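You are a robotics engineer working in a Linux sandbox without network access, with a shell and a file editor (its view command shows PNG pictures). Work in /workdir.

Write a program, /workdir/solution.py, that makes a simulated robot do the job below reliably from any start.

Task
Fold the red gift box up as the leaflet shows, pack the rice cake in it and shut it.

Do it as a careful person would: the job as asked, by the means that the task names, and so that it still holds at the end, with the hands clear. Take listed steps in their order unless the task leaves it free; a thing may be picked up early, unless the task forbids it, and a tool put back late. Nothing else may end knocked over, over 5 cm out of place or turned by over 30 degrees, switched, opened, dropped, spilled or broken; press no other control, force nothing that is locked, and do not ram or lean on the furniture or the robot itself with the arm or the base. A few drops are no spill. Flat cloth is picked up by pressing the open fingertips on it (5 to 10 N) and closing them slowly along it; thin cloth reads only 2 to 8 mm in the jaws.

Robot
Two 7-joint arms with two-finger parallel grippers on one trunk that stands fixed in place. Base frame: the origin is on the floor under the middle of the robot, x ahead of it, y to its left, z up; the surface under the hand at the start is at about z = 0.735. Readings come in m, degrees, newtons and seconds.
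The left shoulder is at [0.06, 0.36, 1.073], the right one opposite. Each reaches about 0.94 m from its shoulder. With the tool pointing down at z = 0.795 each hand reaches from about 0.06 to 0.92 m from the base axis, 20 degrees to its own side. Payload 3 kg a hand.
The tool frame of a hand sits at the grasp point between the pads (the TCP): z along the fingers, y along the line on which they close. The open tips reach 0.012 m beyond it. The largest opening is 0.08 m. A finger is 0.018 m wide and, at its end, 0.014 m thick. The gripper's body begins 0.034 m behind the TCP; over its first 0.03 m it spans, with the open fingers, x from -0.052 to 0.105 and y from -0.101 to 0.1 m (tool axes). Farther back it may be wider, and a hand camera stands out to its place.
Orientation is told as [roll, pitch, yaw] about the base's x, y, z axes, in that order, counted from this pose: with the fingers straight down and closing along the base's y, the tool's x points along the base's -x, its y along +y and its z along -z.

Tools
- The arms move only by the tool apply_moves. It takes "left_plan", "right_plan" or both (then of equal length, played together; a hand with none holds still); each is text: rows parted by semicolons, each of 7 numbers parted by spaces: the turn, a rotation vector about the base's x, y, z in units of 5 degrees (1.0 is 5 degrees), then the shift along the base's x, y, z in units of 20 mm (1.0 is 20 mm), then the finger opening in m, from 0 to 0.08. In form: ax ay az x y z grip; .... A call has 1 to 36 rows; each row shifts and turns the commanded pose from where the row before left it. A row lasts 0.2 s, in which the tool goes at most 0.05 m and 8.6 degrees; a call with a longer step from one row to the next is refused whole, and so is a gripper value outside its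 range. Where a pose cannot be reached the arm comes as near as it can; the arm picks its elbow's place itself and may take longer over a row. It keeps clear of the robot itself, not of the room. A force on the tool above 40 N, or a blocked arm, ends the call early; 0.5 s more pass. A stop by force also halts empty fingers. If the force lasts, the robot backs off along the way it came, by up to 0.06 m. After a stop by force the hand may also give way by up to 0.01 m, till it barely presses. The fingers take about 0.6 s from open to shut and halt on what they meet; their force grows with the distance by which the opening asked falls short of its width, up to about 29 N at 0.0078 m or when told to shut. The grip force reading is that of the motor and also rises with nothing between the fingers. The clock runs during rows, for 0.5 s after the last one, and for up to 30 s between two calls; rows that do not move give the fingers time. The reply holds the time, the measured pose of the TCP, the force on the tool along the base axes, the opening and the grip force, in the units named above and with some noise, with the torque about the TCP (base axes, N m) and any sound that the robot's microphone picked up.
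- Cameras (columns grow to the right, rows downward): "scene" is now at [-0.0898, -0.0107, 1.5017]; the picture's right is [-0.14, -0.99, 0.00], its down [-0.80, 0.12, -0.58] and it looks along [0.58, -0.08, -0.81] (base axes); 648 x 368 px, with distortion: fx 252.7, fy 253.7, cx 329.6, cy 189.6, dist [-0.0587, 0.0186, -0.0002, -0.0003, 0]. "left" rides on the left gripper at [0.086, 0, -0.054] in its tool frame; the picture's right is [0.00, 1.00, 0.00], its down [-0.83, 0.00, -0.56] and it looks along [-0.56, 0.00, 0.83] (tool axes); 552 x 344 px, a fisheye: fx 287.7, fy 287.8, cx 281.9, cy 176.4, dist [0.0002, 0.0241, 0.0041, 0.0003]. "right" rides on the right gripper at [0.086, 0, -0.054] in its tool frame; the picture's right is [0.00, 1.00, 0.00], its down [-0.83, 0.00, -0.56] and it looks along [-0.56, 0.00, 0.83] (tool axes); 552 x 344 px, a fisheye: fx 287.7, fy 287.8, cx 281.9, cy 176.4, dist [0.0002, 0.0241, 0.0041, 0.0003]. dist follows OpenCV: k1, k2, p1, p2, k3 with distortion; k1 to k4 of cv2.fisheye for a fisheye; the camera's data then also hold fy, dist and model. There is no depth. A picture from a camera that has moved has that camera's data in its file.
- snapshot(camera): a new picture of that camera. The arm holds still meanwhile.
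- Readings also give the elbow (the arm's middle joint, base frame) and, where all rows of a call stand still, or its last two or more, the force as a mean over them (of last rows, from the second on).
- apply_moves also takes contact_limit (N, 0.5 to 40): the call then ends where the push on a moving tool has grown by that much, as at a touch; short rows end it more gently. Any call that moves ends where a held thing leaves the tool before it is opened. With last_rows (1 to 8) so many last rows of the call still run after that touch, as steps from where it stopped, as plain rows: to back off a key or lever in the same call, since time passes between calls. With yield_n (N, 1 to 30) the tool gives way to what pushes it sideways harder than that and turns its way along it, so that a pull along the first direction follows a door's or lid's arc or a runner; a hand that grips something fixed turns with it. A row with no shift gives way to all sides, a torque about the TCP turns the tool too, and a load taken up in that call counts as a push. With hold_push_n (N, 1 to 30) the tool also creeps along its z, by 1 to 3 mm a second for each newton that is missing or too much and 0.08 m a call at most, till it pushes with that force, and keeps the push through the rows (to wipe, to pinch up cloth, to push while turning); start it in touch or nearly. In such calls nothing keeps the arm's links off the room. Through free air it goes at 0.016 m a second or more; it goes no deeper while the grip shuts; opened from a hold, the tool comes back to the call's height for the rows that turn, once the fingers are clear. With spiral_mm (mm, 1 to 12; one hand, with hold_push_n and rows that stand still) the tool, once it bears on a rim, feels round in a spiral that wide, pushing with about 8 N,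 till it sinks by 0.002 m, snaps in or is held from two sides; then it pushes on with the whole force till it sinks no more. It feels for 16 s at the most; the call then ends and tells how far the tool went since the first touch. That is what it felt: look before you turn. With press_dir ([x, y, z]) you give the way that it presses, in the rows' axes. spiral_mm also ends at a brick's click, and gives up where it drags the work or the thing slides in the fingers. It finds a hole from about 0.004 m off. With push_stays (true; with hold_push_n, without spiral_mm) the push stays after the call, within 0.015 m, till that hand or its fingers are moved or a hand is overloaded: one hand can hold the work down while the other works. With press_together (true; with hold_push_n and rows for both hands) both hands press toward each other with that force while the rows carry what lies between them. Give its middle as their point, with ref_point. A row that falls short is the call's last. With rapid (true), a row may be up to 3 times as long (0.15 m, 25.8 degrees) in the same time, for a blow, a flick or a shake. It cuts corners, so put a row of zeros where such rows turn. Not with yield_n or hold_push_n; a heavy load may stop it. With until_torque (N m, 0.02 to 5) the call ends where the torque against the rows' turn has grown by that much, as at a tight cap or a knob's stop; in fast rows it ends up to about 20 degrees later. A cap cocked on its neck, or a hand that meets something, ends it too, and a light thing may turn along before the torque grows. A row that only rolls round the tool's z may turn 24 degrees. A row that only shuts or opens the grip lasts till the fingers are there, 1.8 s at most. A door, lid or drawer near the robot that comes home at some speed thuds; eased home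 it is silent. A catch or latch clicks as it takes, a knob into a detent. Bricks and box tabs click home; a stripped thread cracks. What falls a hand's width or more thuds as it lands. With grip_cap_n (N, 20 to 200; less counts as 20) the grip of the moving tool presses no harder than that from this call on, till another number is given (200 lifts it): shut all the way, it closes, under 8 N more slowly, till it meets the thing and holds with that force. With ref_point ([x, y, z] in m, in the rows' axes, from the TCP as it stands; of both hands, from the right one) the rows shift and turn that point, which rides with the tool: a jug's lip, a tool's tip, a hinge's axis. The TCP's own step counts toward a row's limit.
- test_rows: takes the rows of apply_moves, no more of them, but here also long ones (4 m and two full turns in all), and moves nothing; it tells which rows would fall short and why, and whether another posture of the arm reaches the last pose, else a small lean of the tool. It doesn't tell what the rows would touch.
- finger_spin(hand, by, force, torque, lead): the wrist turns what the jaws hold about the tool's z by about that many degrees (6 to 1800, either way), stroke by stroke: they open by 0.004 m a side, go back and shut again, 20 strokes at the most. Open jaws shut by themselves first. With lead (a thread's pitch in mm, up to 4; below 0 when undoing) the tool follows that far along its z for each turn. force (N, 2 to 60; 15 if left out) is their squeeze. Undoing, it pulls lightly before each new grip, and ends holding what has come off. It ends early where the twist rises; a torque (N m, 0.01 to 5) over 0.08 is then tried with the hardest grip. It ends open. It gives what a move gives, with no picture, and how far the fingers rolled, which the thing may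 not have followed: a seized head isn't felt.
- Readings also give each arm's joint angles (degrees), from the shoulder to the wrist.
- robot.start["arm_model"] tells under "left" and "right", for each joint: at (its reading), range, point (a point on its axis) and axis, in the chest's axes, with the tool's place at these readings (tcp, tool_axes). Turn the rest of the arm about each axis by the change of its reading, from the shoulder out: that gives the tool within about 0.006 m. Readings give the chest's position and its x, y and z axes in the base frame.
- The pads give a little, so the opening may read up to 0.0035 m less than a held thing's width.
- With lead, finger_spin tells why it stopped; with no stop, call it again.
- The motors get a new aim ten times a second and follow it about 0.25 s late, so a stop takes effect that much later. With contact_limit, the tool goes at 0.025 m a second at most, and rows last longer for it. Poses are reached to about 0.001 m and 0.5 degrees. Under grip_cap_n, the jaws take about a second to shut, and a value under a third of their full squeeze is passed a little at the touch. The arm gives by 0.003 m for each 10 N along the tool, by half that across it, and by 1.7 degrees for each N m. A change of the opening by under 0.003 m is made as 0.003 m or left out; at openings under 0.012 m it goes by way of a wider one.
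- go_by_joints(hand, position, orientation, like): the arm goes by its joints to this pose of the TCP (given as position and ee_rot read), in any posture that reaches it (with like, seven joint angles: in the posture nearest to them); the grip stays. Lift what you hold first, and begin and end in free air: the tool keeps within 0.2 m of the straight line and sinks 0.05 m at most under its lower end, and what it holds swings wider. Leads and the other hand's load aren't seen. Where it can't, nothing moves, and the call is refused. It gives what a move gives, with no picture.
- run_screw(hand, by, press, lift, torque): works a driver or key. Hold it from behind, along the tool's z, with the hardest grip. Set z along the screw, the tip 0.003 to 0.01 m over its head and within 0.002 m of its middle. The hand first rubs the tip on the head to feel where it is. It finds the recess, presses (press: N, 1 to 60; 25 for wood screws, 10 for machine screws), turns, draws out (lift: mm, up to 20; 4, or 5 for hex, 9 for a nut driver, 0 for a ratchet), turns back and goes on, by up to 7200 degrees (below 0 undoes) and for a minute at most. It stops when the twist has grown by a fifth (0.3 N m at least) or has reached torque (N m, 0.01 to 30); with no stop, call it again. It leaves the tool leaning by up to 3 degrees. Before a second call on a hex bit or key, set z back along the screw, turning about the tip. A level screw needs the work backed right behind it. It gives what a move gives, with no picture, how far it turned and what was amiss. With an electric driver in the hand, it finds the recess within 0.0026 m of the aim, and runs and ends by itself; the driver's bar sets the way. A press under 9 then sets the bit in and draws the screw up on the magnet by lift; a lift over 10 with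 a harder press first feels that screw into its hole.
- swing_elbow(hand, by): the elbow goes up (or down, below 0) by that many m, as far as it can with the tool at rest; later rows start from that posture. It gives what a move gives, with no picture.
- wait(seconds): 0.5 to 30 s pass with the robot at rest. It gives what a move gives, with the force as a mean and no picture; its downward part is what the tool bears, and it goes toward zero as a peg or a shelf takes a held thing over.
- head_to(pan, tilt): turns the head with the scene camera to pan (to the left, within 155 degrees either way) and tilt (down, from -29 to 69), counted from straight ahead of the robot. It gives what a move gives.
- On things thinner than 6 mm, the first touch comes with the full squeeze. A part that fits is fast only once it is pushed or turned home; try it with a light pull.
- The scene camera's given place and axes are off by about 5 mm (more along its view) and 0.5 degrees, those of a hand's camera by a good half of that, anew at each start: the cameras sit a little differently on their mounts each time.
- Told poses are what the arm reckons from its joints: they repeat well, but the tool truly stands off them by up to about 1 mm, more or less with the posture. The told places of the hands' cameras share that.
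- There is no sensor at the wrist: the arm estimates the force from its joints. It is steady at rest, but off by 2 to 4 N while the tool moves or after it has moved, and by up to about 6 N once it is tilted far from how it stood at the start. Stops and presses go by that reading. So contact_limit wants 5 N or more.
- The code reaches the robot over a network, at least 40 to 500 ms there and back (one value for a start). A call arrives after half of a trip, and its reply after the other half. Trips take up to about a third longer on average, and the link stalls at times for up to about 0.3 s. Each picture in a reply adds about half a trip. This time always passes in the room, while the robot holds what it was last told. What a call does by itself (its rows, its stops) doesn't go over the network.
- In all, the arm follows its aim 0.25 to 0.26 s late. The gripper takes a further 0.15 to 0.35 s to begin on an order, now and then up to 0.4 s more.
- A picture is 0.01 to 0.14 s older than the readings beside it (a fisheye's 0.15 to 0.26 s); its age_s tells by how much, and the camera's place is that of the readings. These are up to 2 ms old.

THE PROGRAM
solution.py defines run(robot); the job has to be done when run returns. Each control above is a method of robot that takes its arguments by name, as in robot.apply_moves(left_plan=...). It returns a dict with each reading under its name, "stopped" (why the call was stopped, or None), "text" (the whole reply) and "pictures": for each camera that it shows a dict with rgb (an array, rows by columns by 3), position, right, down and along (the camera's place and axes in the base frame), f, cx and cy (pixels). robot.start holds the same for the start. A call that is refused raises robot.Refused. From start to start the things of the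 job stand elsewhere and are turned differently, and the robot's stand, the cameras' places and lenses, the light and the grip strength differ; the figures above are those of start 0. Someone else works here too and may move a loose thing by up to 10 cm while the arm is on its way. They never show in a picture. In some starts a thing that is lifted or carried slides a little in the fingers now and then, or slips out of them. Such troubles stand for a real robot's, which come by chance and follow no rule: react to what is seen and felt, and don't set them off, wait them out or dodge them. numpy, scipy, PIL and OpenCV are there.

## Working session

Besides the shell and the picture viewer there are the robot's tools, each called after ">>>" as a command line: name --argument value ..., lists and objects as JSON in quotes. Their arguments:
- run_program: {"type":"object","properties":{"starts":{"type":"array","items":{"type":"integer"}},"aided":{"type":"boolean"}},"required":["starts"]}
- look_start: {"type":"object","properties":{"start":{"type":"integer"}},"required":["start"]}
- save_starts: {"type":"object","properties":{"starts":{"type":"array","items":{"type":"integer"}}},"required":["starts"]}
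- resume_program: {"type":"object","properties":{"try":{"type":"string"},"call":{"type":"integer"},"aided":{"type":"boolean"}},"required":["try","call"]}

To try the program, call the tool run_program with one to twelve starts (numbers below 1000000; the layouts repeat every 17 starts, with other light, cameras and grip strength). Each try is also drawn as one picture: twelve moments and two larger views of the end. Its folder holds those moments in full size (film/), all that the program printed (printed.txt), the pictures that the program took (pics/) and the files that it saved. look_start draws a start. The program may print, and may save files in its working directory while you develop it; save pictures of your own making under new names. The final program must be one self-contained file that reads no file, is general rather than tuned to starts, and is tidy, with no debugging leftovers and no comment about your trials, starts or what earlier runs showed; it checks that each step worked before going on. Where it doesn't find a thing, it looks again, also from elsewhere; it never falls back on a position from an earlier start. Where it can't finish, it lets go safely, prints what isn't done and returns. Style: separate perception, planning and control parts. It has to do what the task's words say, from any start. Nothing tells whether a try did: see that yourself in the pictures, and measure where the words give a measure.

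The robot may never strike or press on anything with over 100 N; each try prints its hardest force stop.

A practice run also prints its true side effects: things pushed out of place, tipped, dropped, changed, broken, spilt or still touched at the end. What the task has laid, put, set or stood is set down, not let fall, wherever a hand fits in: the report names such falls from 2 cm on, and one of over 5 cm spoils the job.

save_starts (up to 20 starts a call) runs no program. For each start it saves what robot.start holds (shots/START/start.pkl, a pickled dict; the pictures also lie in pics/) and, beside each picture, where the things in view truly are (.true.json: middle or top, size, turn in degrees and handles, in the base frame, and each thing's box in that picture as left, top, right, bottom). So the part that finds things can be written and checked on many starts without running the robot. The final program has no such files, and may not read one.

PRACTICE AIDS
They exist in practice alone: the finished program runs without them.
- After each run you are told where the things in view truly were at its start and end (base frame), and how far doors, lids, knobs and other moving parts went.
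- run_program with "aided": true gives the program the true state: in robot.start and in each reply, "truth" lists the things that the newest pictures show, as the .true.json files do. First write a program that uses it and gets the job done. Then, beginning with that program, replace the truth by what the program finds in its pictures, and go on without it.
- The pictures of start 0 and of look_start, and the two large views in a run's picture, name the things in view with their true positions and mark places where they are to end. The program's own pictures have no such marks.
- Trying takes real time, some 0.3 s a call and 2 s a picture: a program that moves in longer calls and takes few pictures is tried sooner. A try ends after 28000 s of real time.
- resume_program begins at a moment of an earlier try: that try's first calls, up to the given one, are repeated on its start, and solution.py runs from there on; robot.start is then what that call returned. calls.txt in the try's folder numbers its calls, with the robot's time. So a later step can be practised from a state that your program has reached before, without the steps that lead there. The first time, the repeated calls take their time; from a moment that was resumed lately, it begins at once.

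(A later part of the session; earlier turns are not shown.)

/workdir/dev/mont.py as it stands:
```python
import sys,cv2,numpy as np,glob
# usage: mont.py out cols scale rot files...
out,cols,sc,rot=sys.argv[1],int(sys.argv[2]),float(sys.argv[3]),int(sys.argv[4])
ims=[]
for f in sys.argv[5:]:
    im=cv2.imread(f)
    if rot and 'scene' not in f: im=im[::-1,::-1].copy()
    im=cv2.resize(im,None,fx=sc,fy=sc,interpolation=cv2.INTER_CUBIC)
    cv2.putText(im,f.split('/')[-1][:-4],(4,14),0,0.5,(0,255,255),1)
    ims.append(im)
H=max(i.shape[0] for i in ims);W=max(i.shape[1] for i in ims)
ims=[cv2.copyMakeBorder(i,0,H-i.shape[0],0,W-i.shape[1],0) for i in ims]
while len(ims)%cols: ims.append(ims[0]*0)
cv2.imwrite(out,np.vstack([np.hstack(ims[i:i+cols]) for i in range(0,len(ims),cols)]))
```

```bash
cd /workdir
for i in 4 5 6 7 9 10; do echo "== e$i"; cat dev/e$i.py; done | cut -c1-220; for r in 006_start2 007_start2 008_start2 009_start1; do echo == $r; cut -c1-230 runs/$r/printed.txt | grep -v snap; done
```

```text
== e4
def run(robot):
    x=X(robot)
    RL=rz(-90)@R0; RR=rz(90)@R0
    x.mv('a',left=((0,120,200),RL,60),right=((0,-240,200),RR,0))
    x.snap('right')
    x.mv('a',left=((0,60,20),RL,50),right=((25,-235,20),RR,0))
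    x.mv('pressL',left=((0,60,9.5),),right=((25,-235,12.5),),step=2)
    x.mv('push',right=((25,-228,12.5),),step=2)
    for z,v in [(15,-227.5),(18,-227),(22,-226),(28,-224),(35,-221),(45,-215)]:
        x.mv('lift',right=((25,v,z),),step=2)
    x.snap('right','a')
    for z,v in [(45,-200),(45,-180),(45,-160),(45,-140),(45,-125),(45,-112),(45,-150),(45,-200)]:
        x.mv('fold',right=((0,v,z),),step=5)
    x.snap('right','b');x.snap('scene','c')
    x.wait(10);x.wait(30)
== e5
def run(robot):
    x=X(robot)
    RL=rz(-90)@R0; RR=rz(90)@R0
    x.mv('a',left=((0,120,200),RL,60),right=((0,-240,200),RR,0))
    x.snap('right')
    x.mv('a',left=((0,60,20),RL,50),right=((25,-235,20),RR,0))
    x.mv('pressL',left=((0,60,9.5),),right=((25,-235,11),),step=2)
    x.mv('push',right=((25,-228,11),),step=2)
    x.mv('lift',right=[((25,v,z),) for z,v in [(15,-227.5),(22,-226),(28,-224),(35,-221),(45,-215)]],step=8)
    # pad
    Rp=rx(3)@R0
    x.mv('a',right=((-25,-245,80),Rp,80))
    x.mv('a',right=((-25,-187,20),Rp,80))
    x.mv('a',right=((-25,-187,13.5),Rp,80),step=2)
    x.mv('push',right=((-25,-178.5,13.5),Rp,80),step=2)
    x.mv('lift',right=[((-25,v,z),) for z,v in [(17,-178),(24,-177),(30,-175)]],step=6)
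    x.mv('lift',right=[((-25,v,z),) for z,v in [(37,-172),(47,-166)]],step=6)
    x.snap('left','a')
    x.mv('lift',right=[((-25,v,z),) for z,v in [(57,-150),(62,-130)]],step=6)
    x.mv('lift',right=[((-25,v,z),) for z,v in [(62,-170),(100,-170)]],step=6)
    x.snap('left','b');x.snap('scene','c')
== e6
def run(robot):
    x=X(robot,(0.37,-0.021),0); x.both=True
    RL=rz(-90)@R0; RR=rz(90)@R0
    x.cmd={'left':(np.array([0,60,9.5]),RL),'right':(np.array([25,-235,11.]),RR)}; x.g={'left':0.05,'right':0}
    for v in [-232,-230.5,-229.5,-229,-228.5,-228]:
        x.mv('push',right=((25,v,11),),step=2)
    x.mv('lift',right=[((25,v,z),) for z,v in [(15,-227.5),(22,-226),(28,-224),(35,-221),(45,-215)]],step=8)
== e7
def run(robot):
    x=X(robot)
    RL=rz(-90)@R0; RR=rz(90)@R0
    Rp=rx(2.5)@R0
    x.mv('a',left=((0,120,200),RL,60),right=((0,-240,200),Rp,80))
    x.snap('right');x.snap('left')
    x.mv('a',left=((0,70,20),RL,50),right=((-25,-187,22),Rp,80))
    x.mv('pressL',left=((0,70,10.5),),right=((-25,-187,14.5),),step=2)
    x.mv('push',right=((-25,-181,14.5),),step=2)
    x.mv('push',right=((-25,-179,14.5),),step=2)
    x.mv('lift',right=[((-25,v,z),) for z,v in [(18,-178.5),(24,-177.5),(30,-175.5)]],step=6)
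    x.mv('lift',right=[((-25,v,z),) for z,v in [(37,-172),(47,-166)]],step=6)
    x.snap('left','a')
    x.mv('lift',right=[((-25,v,z),) for z,v in [(57,-155),(62,-140)]],step=6)
    x.snap('left','b')
    x.mv('lift',right=[((-25,v,z),) for z,v in [(62,-190),(150,-190)]],step=10)
    x.snap('left','c')
    # drag the blank to the front
    x.mv('drag',left=((-35,70,10.5),),step=5)
    x.mv('a',right=((-160,-70,150),R0,0))
    x.snap('right')
    x.mv('a',right=((-160,-70,20),R0,0))
    x.mv('a',right=((-160,-70,4.5),R0,0),step=4)
    x.mv('push',right=((-147,-70,4.5),R0,0),step=3)
    for th in [10,25,45,70]:
        t=np.radians(th)
        x.mv('lift',right=((-81.5-57*np.cos(t)-9,-70,4.5+50*np.sin(t)),),step=3)
    x.snap('right','d')
    x.mv('back',right=((-150,-70,50),),step=5)
    x.wait(10)
    x.snap('scene','e')
== e9
def run(robot):
    x=X(robot,(0.425,-0.085),-1)
    x.g={'left':0,'right':0}
    b=[t for t in x.st['truth'] if t['name']=='red gift box'][0]
    x.O[:2]=b['centre'][:2]; x.sync()
    Rp=rx(20)@ry(-18)@RR; q=(-8,40,12)
    Rl=rx(-22)@RL; ql=(8,0,12)
    v=-20
    x.mv('a',left=[(at(Rl,ql,(5,40,50)),Rl,55),(at(Rl,ql,(5,40,10)),)],right=[(at(Rp,(8,40,12),(-110,v-16,60)),Rp,80),(at(Rp,(8,40,12),(-110,v-16,10)),)])
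    x.mv('pressL',left=(at(Rl,ql,(5,40,-4.5)),),right=(at(Rp,(8,40,12),(-110,v-16,-4)),),step=3)
    q2=(0,40,6)
    def P(th,r): c,s=cs(th); return (at(Rp,q2,(-46.5-r*c,v-8,r*s+1)),)
    x.both=True
    x.mv('push',right=P(0,58),step=2)
    x.mv('lift',right=[P(5,57),P(10,54),P(20,49)],step=3)
    x.snap('right','a')
    x.both=False
    for th in (30,45,60,75,90):
        x.mv('lift',right=[P(th-15,44),P(th,43)],step=4)
        x.mv('back',right=[P(th-15,43),P(max(th-35,5),44)],step=4)
    x.snap('right','b')
    x.wait(10)
    x.snap('scene','scene')
== e10
def run(robot):
    x=X(robot)
    x.mv('a',left=((0,240,200),RL,36),right=((0,-240,200),RR,36))
    x.snap('right');x.snap('left')
    def S(tag,pts,step): x.mv(tag,left=[((0,v,z),) for v,z in pts],right=[((0,-v,z),) for v,z in pts],step=step)
    S('a',[(236,20)],30)
    S('a',[(236,12.2)],3)
    S('push',[(229,12.2)],2)
    S('lift',[(228.7,15),(228,19),(226.5,24)],3)
    S('lift',[(223,32),(217,42)],3)
    x.snap('left','a')
    S('lift',[(205,50),(190,50)],4)
    S('back',[(215,40)],4)
    for v,b in [(160,200),(130,180),(110,160),(95,150)]:
        S('fold',[(v,48)],5)
        S('back',[(b,48)],5)
    x.wait(20)
    x.snap('scene','scene')
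== 006_start2
1 a t=3.3 | l p[ -0.2 118.5 199.9] e[-0.2 -1.5 -0.1] r0.4 F[ 2.2 -0.5  0. ] g60.1/0 | r p[  -0.2 -240.2  199.7] e[-0.2 -0.2 -0.3] r0.3 F[ 0.8 -0.2  1.1] g0.0/31 # box[0. 0. 1.] y-90 t0
3 a t=6.1 | l p[-0.3 58.6 19.6] e[-0.3 -1.4 -0.4] r0.2 F[ 0.7 -1.5  1.7] g49.9/0 | r p[  24.3 -234.6   20.3] e[-0.7  0.4  0.3] r0.1 F[ 0.3 -1.2  1.4] g0.0/31 # box[0. 0. 1.] y-90 t0
4 pressL t=8.1 | l p[ 0.1 58.8 15.3] e[ 0.1 -1.2  5.8] r0.2 F[-2.2  4.4 18.6] g49.9/0 | r p[  24.2 -235.1   12.8] e[-0.8 -0.1  0.3] r0.1 F[0.6 0.2 0.7] g0.0/31 # box[0. 0. 1.] y-90 t0
5 push t=9.8 | r p[  24.3 -229.2   13.3] e[-0.7 -1.2  0.8] r0.1 F[-0.8 -4.4  0.5] g0.0/31 # box[0. 0. 1.] y-90 t0
6 lift t=11.1 | r p[  24.4 -229.1   14.8] e[-0.6 -1.6 -0.2] r0.2 F[ 0.9 -5.3 -0.3] g0.0/32 # box[0. 0. 1.] y-90 t0 ro=1
7 lift t=12.4 | r p[  24.4 -229.    18.3] e[-0.6 -2.   0.3] r0.2 F[ 0.8 -5.   0.7] g0.0/31 # box[0. 0. 1.] y-90 t0 ri=1 ro=2 rt=1
8 lift t=13.8 | r p[  24.7 -226.4   22.3] e[-0.3 -0.4  0.3] r0.1 F[ 0.7 -0.3  1.3] g0.0/31 # box[0. 0. 1.] y-90 t0 ri=1 rt=1
9 lift t=15.5 | r p[  24.2 -224.1   28. ] e[-0.8 -0.1  0. ] r0.2 F[-0.3 -0.3  0.3] g0.0/31 # box[0. 0. 1.] y-90 t0 ri=1 rt=1
10 lift t=17.1 | r p[  24.3 -221.2   35.6] e[-0.7 -0.2  0.6] r0.2 F[ 0.2 -0.1  1. ] g0.0/31 # box[0. 0. 1.] y-90 t0 ri=1 rt=1
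11 lift t=19.2 | r p[  24.4 -214.6   45.6] e[-0.6  0.4  0.6] r0.1 F[-1.2 -0.5  0.1] g0.0/31 # box[0. 0. 1.] y-90 t0 ri=1 rt=1
13 fold t=21.8 | r p[  -0.5 -199.9   45.3] e[-0.5  0.1  0.3] r0.1 F[ 0.9 -0.5  1.4] g0.0/31 # box[0. 0. 1.] y-90 t0 ri=1 rt=1
14 fold t=23.4 | r p[  -0.9 -180.2   45.5] e[-0.9 -0.2  0.5] r0.1 F[0.3 0.  0.1] g0.0/31 # box[0. 0. 1.] y-90 t0 ri=1 rt=1
15 fold t=25.1 | r p[  -1.  -159.9   46.1] e[-1.   0.1  1.1] r0.1 F[-0.7 -0.1  1.1] g0.0/31 # box[0. 0. 1.] y-90 t0 ri=1 rt=1
16 fold t=26.7 | r p[  -0.9 -140.5   45.4] e[-0.9 -0.5  0.4] r0.1 F[-0.4 -0.2  0.3] g0.0/31 # box[0. 0. 1.] y-90 t0 ri=1 rt=1
17 fold t=28.2 | r p[  -1.  -124.6   45.9] e[-1.   0.4  0.9] r0.1 F[-0.4 -0.3 -0.9] g0.0/31 # box[0. 0. 1.] y-90 t0 ri=1 rt=1
18 fold t=29.6 | r p[  -0.7 -112.5   45.9] e[-0.7 -0.5  0.9] r0.1 F[ 0.  -0.2  0. ] g0.0/31 # box[0. 0. 1.] y-90 t0 ri=1 rt=1
19 fold t=32.1 | r p[  -0.3 -150.8   46.1] e[-0.3 -0.8  1.1] r0.1 F[0.7 0.7 0.5] g0.0/31 # box[0. 0. 1.] y-90 t0 ri=1 rt=1
20 fold t=34.9 | r p[  -0.5 -200.6   46.4] e[-0.5 -0.6  1.4] r0.2 F[1.  0.6 0.9] g0.0/31 # box[1. 0. 1.] y-90 t0 ri=1 rt=1
23 wait t=46.9 | l p[ 0.8 58.3 15.2] e[ 0.8 -1.7  5.7] r0.2 F[-0.9  2.6 17.6] g49.9/0 | r p[  -0.5 -200.5   46.3] e[-0.5 -0.5  1.3] r0.1 F[1.  0.5 1. ] g0.0/31 # box[1. 0. 1.] y-90 t0 ri=1 rt=1
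24 wait t=77.7 | l p[ 1.  58.  15.2] e[ 1.  -2.   5.7] r0.2 F[ 0.   1.7 17.2] g49.9/0 | r p[  -0.5 -200.5   46.3] e[-0.5 -0.5  1.3] r0.1 F[1.  0.5 0.8] g0.0/31 # box[1. 0. 1.] y-90 t0 ri=1 rt=1
== 007_start2
1 a t=3.5 | l p[  0.5 118.9 199.5] e[ 0.5 -1.1 -0.5] r0.1 F[ 2.  -0.4 -0.3] g60.1/0 | r p[  -0.9 -240.   200. ] e[-0.9 -0.  -0. ] r0.2 F[ 0.8 -0.1  0.9] g0.0/31 # box[0. 0. 1.] y-90 t0
3 a t=6.3 | l p[-0.4 59.  19.5] e[-0.4 -1.  -0.5] r0.0 F[ 1.2 -1.5 -1.2] g49.9/0 | r p[  24.4 -234.7   19.8] e[-0.6  0.3 -0.2] r0.2 F[ 1.3 -0.6  1.1] g0.0/31 # box[0. 0. 1.] y-90 t0
4 pressL t=8.3 | l p[ 0.2 58.4 15.2] e[ 0.2 -1.6  5.7] r0.2 F[-1.3  0.5 16.7] g50.2/0 | r p[  24.7 -235.2   12.5] e[-0.3 -0.2  1.5] r0.2 F[0.1 0.  3.5] g0.0/31 # box[0. 0. 1.] y-90 t0
5 push t=10.2 | r p[  25.  -228.9   12.7] e[ 0.  -0.9  1.7] r0.1 F[ 0.5 -0.1  0.1] g0.0/31 STOP stopped in row 4 (left hand): the force on the tool passed its limit at 40 N (the readings are from after the  <<stops so far: 1, the 
6 lift t=12.3 | r p[  25.1 -214.7   44.6] e[ 0.1  0.3 -0.4] r0.1 F[ 0.3 -0.2  0. ] g0.0/31 <<stops so far: 1, the hardest at 40 N>> # box[0. 2. 1.] y-90 t0
7 a t=15.7 | r p[ -24.1 -245.1   79.9] e[ 0.9 -0.1 -0.1] r0.2 F[-1.  -0.3  0.8] g80.1/0 <<stops so far: 1, the hardest at 40 N>> # box[0. 2. 1.] y-90 t0
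8 a t=17.2 | r p[ -24.6 -187.3   19.8] e[ 0.4 -0.3 -0.2] r0.2 F[-0.2  0.4  1.5] g80.1/0 <<stops so far: 1, the hardest at 40 N>> # box[0. 2. 1.] y-90 t0
9 a t=18.9 | r p[ -24.3 -187.3   14.8] e[ 0.7 -0.3  1.3] r0.5 F[1.7 1.2 7.8] g79.8/0 <<stops so far: 1, the hardest at 40 N>> # box[0. 2. 1.] y-90 t0
10 push t=20.8 | r p[ -25.3 -183.7   13.8] e[-0.3 -5.2  0.3] r1.2 F[  1.2 -10.6  16.9] g80.1/0 <<stops so far: 1, the hardest at 40 N>> # box[0. 3. 1.] y-90 t0
11 lift t=22.6 | r p[ -24.5 -175.    30.2] e[ 0.5 -0.   0.2] r0.3 F[-0.6 -0.7  0.6] g80.1/0 <<stops so far: 1, the hardest at 40 N>> # box[1. 3. 1.] y-90 t0
12 lift t=24.3 | r p[ -24.2 -166.4   46.8] e[ 0.8 -0.4 -0.2] r0.2 F[-0.5 -0.3 -0.4] g80.1/0 <<stops so far: 1, the hardest at 40 N>> # box[1. 3. 1.] y-90 t0
14 lift t=27.3 | r p[ -24.4 -130.    61.6] e[ 0.6  0.  -0.4] r0.3 F[ 1.8 -0.5  0.1] g80.1/0 <<stops so far: 1, the hardest at 40 N>> # box[1. 3. 1.] y-90 t0
15 lift t=30.9 | r p[ -24.7 -170.8   99.6] e[ 0.3 -0.8 -0.4] r0.3 F[ 0.9 -0.6  1.6] g80.1/0 <<stops so far: 1, the hardest at 40 N>> # box[1. 3. 1.] y-90 t0
== 008_start2
1 push t=9.6 | l p[ 0.2 58.1 15.2] e[ 0.2 -1.9  5.7] r0.2 F[-1.1  0.8 16.6] g50.2/0 | r p[  24.5 -233.5   12.4] e[-0.5 -1.5  1.4] r0.1 F[ 0.4 -2.3  4.1] g0.0/31 # box[0. 0. 1.] y-90 t0
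2 push t=10.7 | l p[ 0.3 58.1 15.2] e[ 0.3 -1.9  5.7] r0.2 F[-0.8  0.5 16.2] g50.2/0 | r p[  24.1 -231.7   12.3] e[-0.9 -1.2  1.3] r0.1 F[-0.3 -2.   3.7] g0.0/31 # box[0. 0. 1.] y-90 t0
3 push t=11.7 | l p[ 0.3 58.1 15.2] e[ 0.3 -1.9  5.7] r0.2 F[-0.8  0.5 16.1] g50.2/1 | r p[  24.7 -229.7   12.4] e[-0.3 -0.2  1.4] r0.1 F[-1.6 -1.8  3.8] g0.0/30 # box[0. 0. 1.] y-90 t0
4 push t=12.8 | l p[ 0.3 58.1 15.2] e[ 0.3 -1.9  5.7] r0.2 F[-0.9  0.5 16.4] g50.2/0 | r p[  24.7 -229.7   12.4] e[-0.3 -0.7  1.4] r0.1 F[-0.8 -1.5  3.7] g0.0/31 # box[0. 0. 1.] y-90 t0
5 push t=13.8 | l p[ 0.3 58.1 15.2] e[ 0.3 -1.9  5.7] r0.2 F[-0.9  0.7 16.3] g50.2/0 | r p[  24.6 -229.4   12.4] e[-0.4 -0.9  1.4] r0.1 F[-0.7 -3.5  3.8] g0.0/31 # box[0. 0. 1.] y-90 t0
6 push t=14.9 | l p[ 0.3 58.1 15.2] e[ 0.3 -1.9  5.7] r0.2 F[-0.9  0.7 16.4] g50.2/1 | r p[  24.6 -229.4   12.4] e[-0.4 -1.4  1.4] r0.1 F[-0.6 -3.4  3.9] g0.0/30 # box[0. 0. 1.] y-90 t0
7 lift t=16.9 | l p[ 0.3 58.1 15.2] e[ 0.3 -1.9  5.7] r0.2 F[-0.8  0.7 16.4] g50.2/0 | r p[  25.  -215.5   45. ] e[ 0.  -0.5  0. ] r0.2 F[ 1.1 -0.1  1.1] g0.0/31 # box[0. 0. 1.] y-90 t0 ri=1 rt=1
== 009_start1
1 a t=3.4 | l p[ -0.1 119.  200.8] e[-0.1 -1.   0.8] r0.1 F[-0.4  0.9 -0.4] g60.0/0 | r p[   0.3 -239.1  199.5] e[ 0.3  0.9 -0.5] r0.3 F[ 3.5 -0.2 -0.3] g79.9/0 # box[0. 0. 1.] y-91 t0
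4 a t=5.9 | l p[-0.9 69.8 20.3] e[-0.9 -0.2  0.3] r0.2 F[-0.5  0.7  0.9] g49.9/0 | r p[ -24.5 -186.4   21.5] e[ 0.5  0.6 -0.5] r0.2 F[-0.8 -2.   3. ] g79.9/0 # box[0. 0. 1.] y-91 t0
5 pressL t=7.5 | l p[ 0.1 69.6 15.5] e[ 0.1 -0.4  5. ] r0.1 F[-2.1  3.9 10.6] g50.2/0 | r p[ -24.5 -186.3   14.8] e[0.5 0.7 0.3] r0.2 F[ 1.5 -2.7  2.4] g79.9/0 # box[0. 0. 1.] y-91 t0
6 push t=8.8 | r p[ -24.  -181.7   14.7] e[ 1.  -0.7  0.2] r0.2 F[ 3.6 -2.8  2.3] g79.9/0 # box[0. 0. 1.] y-91 t0
7 push t=9.7 | r p[ -24.5 -180.9   14.3] e[ 0.5 -1.9 -0.2] r0.2 F[ 3.4 -8.2  2.5] g79.9/0 # box[0. 0. 1.] y-91 t0
8 lift t=11.4 | r p[ -24.5 -175.4   29.9] e[ 0.5  0.1 -0.1] r0.1 F[ 2.7 -1.2  2.9] g79.9/0 # box[1. 2. 1.] y-91 t0 ri=1 ro=1 rt=1
9 lift t=12.8 | r p[ -24.4 -165.8   47. ] e[0.6 0.2 0. ] r0.2 F[ 3.1 -0.6  0.9] g79.9/0 # box[1. 2. 1.] y-91 t0 ri=1 ro=1 rt=1
11 lift t=14.9 | r p[ -24.4 -140.2   62. ] e[ 0.6 -0.2  0. ] r0.1 F[ 2.8 -1.5  2.6] g79.9/0 # box[1. 2. 1.] y-91 t0 ri=1 ro=1 rt=1
13 lift t=18.6 | r p[ -24.6 -190.   150.4] e[0.4 0.  0.4] r0.1 F[ 0.9 -2.3  1.5] g79.9/0 # box[1. 2. 1.] y-91 t0 ri=1 ro=1 rt=1
15 drag t=20.9 | l p[-33.   68.9  15.5] e[ 2.  -1.1  5. ] r0.2 F[3.2 1.1 8.8] g49.9/0 # box[-19.    1.7   1. ] y-90 t0 ri=1 rt=1
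16 a t=22.9 | r p[-159.7  -69.8  149.7] e[ 0.3  0.2 -0.3] r0.3 F[ 0.8 -2.6  0.9] g0.0/30 # box[-19.    1.7   1. ] y-90 t0 rt=1
18 a t=26.0 | r p[-159.3  -69.7   19.3] e[ 0.7  0.3 -0.7] r0.1 F[ 1.4 -2.   1. ] g0.0/31 # box[-19.    1.7   1. ] y-90 t0 ri=1 rt=1
19 a t=27.4 | r p[-159.9  -70.1    4.2] e[ 0.1 -0.1 -0.3] r0.1 F[ 0.3 -1.2  0.7] g0.0/31 # box[-19.    1.7   1. ] y-90 t0 ri=1 rt=1
20 push t=29.8 | r p[-146.5  -69.3    4.3] e[ 0.5  0.7 -0.2] r0.1 F[ 1.4 -2.5  2.3] g0.0/31 # box[-19.    1.7   1. ] y-90 t0 ri=1 rt=1
21 lift t=31.1 | r p[-146.5  -69.6   13. ] e[ 0.1  0.4 -0.2] r0.1 F[ 1.  -1.4  1.3] g0.0/31 # box[-19.    1.7   1. ] y-90 t0 ri=1 rt=1
22 lift t=32.7 | r p[-141.6  -69.8   26.3] e[0.6 0.2 0.7] r0.1 F[ 0.  -1.5  2.5] g0.0/30 # box[-19.    1.7   1. ] y-90 t0 ri=1 rt=1
23 lift t=35.1 | r p[-137.   -69.    32.6] e[-6.2  1.  -7.3] r0.1 F[1.8 0.1 3. ] g0.0/31 # box[-19.    1.7   1. ] y-90 t0 ri=1 rt=1
24 lift t=35.9 | r p[-137.   -69.    32.6] e[-27.    1.  -18.9] r0.1 F[ 1.7 -0.2  2.8] g0.0/30 <<right hand out of reach, approached as far as the arm can: row 1 (row 1: the arm would meet the other arm; short by 0.003 m and 0.0 d
26 back t=38.6 | r p[-176.1  -69.4   30.5] e[-26.1   0.6 -19.5] r0.1 F[ 1.4 -2.4  1.9] g0.0/31 # box[-19.    1.7   1. ] y-90 t0 ri=1 rt=1
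27 wait t=49.3 | l p[-33.7  69.2  15.4] e[ 1.3 -0.8  4.9] r0.2 F[ 1.4  1.4 10.3] g49.9/0 | r p[-175.9  -69.4   30.6] e[-25.9   0.6 -19.4] r0.1 F[ 1.5 -2.4  1.9] g0.0/30 # box[-19.    1.7   1. ] y-90 t0 ri=1 rt=1
```

```bash
cd /workdir; cat dev/kin.py; python3 -c "
import mujoco; print(mujoco.__version__)
import os
for gl in ['osmesa','egl']:
    r=os.system('MUJOCO_GL=%s python3 -c \"import mujoco;m=mujoco.MjModel.from_xml_string(\\\\\"<mujoco/>\\\\\");r=mujoco.Renderer(m);print(1)\" 2>&1 | tail -1'%gl)
"; nproc; free -g | head -2
```

```text
import numpy as np, pickle
from scipy.spatial.transform import Rotation as Rot
D=pickle.load(open('/workdir/shots/1/start.pkl','rb'))
CH=np.array(D['chest position'])
class Arm:
    def __init__(s,h):
        m=D['arm_model'][h]; s.h=h
        s.at=np.radians(m['at']); s.rng=np.radians(m['range']); s.pt=np.array(m['point'])+CH
        s.ax=np.array(m['axis']); s.ax/=np.linalg.norm(s.ax,axis=1)[:,None]
        s.tcp=np.array(m['tcp'])+CH; s.Rt=np.array(m['tool_axes']).T
    def fk(s,q):
        R=np.eye(3);t=np.zeros(3);P=[];A=[]
        for i in range(7):
            P.append(R@s.pt[i]+t);A.append(R@s.ax[i])
            a=s.ax[i];d=q[i]-s.at[i];K=np.array([[0,-a[2],a[1]],[a[2],0,-a[0]],[-a[1],a[0],0]])
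            Ri=np.eye(3)+np.sin(d)*K+(1-np.cos(d))*K@K
            t=R@(s.pt[i]-Ri@s.pt[i])+t;R=R@Ri
        return R@s.tcp+t,R@s.Rt,np.array(P),np.array(A)
    def ik(s,p,R,q,it=60):
        q=q.copy()
        for _ in range(it):
            pp,RR,P,A=s.fk(q)
            e=np.r_[p-pp,0.3*Rot.from_matrix(R@RR.T).as_rotvec()]
            if np.linalg.norm(e)<1e-5: break
            J=np.vstack([np.cross(A,pp-P).T,0.3*A.T])
            dq=J.T@np.linalg.solve(J@J.T+1e-5*np.eye(6),e)
            q=np.clip(q+dq*min(1,0.2/np.abs(dq).max()),s.rng[:,0],s.rng[:,1])
        return q,np.linalg.norm(e)
if __name__=='__main__':
    np.set_printoptions(precision=0,suppress=True,linewidth=200)
    R0=np.diag([-1.,1,-1]);a=Arm('right')
    ry=lambda d:Rot.from_euler('y',d,degrees=True).as_matrix()
    rz=lambda d:Rot.from_euler('z',d,degrees=True).as_matrix()
    for p in [(0.33,-0.11,0.76),(0.27,-0.25,0.76),(0.42,-0.2,0.76)]:
        q,_=a.ik(np.array(p),rz(90)@R0,a.at)
        print(p)
        for t in range(0,61,15):
            q,e=a.ik(np.array(p),ry(-t)@rz(90)@R0,q);print('  ',t,np.degrees(q),round(e,4))
AttributeError: 'NoneType' object has no attribute 'glGetError'
AttributeError: 'NoneType' object has no attribute 'eglQueryString'
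3.10.0
2
               total        used        free      shared  buff/cache   available
Mem:               3           0           3           0           0           3
```

```bash
cd /workdir; python3 dev/mont.py dev/m1.png 3 1 0 runs/004_start1/x_h*.png; cat dev/e3.py | cut -c1-200; python3 -c "
import pickle,numpy as np
np.set_printoptions(precision=4,suppress=True)
D=pickle.load(open('shots/1/start.pkl','rb'))
for k,v in D['arm_model']['right'].items(): print(k,np.array(v).tolist())
print(D.keys()); print(D['text'][:600])"
```

```text
def run(robot):
    x=X(robot)
    RL=rz(-90)@R0; RR=rz(90)@R0
    x.mv('a',left=((0,120,200),RL,60),right=((0,-240,200),RR,0))
    x.mv('a',left=((0,30,30),RL,60),right=((25,-245,30),RR,0))
    x.mv('touchR',right=((25,-245,5),),contact_limit=5,step=2)
    x.wait(1)
    x.mv('up',right=((25,-245,20),))
    x.mv('touchL',left=((0,30,5),),contact_limit=5,step=2)
    x.wait(1)
    x.snap('left','a');x.snap('right','b')
    p=x.meas('left')[0]
    x.mv('pressL',left=(p-[0,0,2],))
    x.wait(1)
    x.mv('nullL',left=(None,))
    x.mv('downR',right=((25,-245,12.5),),step=3)
    x.wait(2)
    for v in [-233,-231,-229,-227]:
        x.mv('push',right=((25,v,12.5),),step=3)
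    for z,v in [(15,-227),(20,-226.5),(30,-225),(45,-220),(60,-205)]:
        x.mv('lift',right=((25,v,z),),step=2)
    x.snap('left','c');x.snap('right','d')
at [6.34, -6.58, 4.66, 125.58, 0.63, 61.01, 10.6]
range [[-164.0, 164.0], [-99.0, 99.0], [-164.0, 164.0], [6.0, 174.0], [-164.0, 164.0], [-33.0, 179.0], [-209.0, 119.0]]
point [[0.06, -0.36, 0.0], [0.06, -0.36, 0.0], [0.024, -0.364, 0.3139], [0.1044, -0.3483, 0.3233], [0.4736, -0.2778, 0.2092], [0.4736, -0.2778, 0.2092], [0.56, -0.2615, 0.1022]]
axis [[0.0, 0.0, 1.0], [-0.1104, 0.9939, 0.0], [-0.1139, -0.0127, 0.9934], [-0.1903, 0.9817, -0.0093], [0.8594, 0.162, -0.485], [-0.185, 0.9827, 0.0003], [-0.0005, 0.0002, -1.0]]
slides [False, False, False, False, False, False, False]
tcp [0.56, -0.2615, 0.0022]
tool_axes [[-1.0, -0.0011, 0.0005], [-0.0011, 1.0, 0.0002], [-0.0005, 0.0002, -1.0]]
dict_keys(['stopped', 'text', 'time_s', 'left_position', 'left_ee_rot', 'left_force', 'left_ft_torque', 'left_finger_gap', 'left_grip_force', 'left_joint angles', 'left_elbow', 'right_position', 'right_ee_rot', 'right_force', 'right_ft_torque', 'right_finger_gap', 'right_grip_force', 'right_joint angles', 'right_elbow', 'chest position', 'chest axes', 'head pan, tilt', 'pictures', 'arm_model'])
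time_s: 0.0
left_position: [0.5948, 0.2669, 1.079]
left_ee_rot: [0.0, -0.1, 0.1]
left_force: [0.0, 0.0, 0.0]
left_ft_torque: [0.0, 0.0, 0.0]
left_finger_gap: 0.0799
left_grip_force: 0.1
left_joint angles: [7.5, -1.2, 2.4, 118.8, 0.0, 62.3, 10.0]
left_elbow: [0.1349, 0.347, 1.3909]
right_position: [0.56, -0.2613, 1.0751]
right_ee_rot: [0.0, 0.0, 0.1]
right_force: [0.0, 0.0, 0.0]
right_ft_torque: [0.0, 0.0, 0.0]
right_finger_gap: 0.0799
right_grip_force: 0.1
right_joint angles: [6.3, -6.6, 4.7, 125.6, 0.6, 61.0, 10.6]
right_elbow: [0.1051, -0.3481, 1.3961]
chest position: [0.0001, -0.0001, 1.073
```

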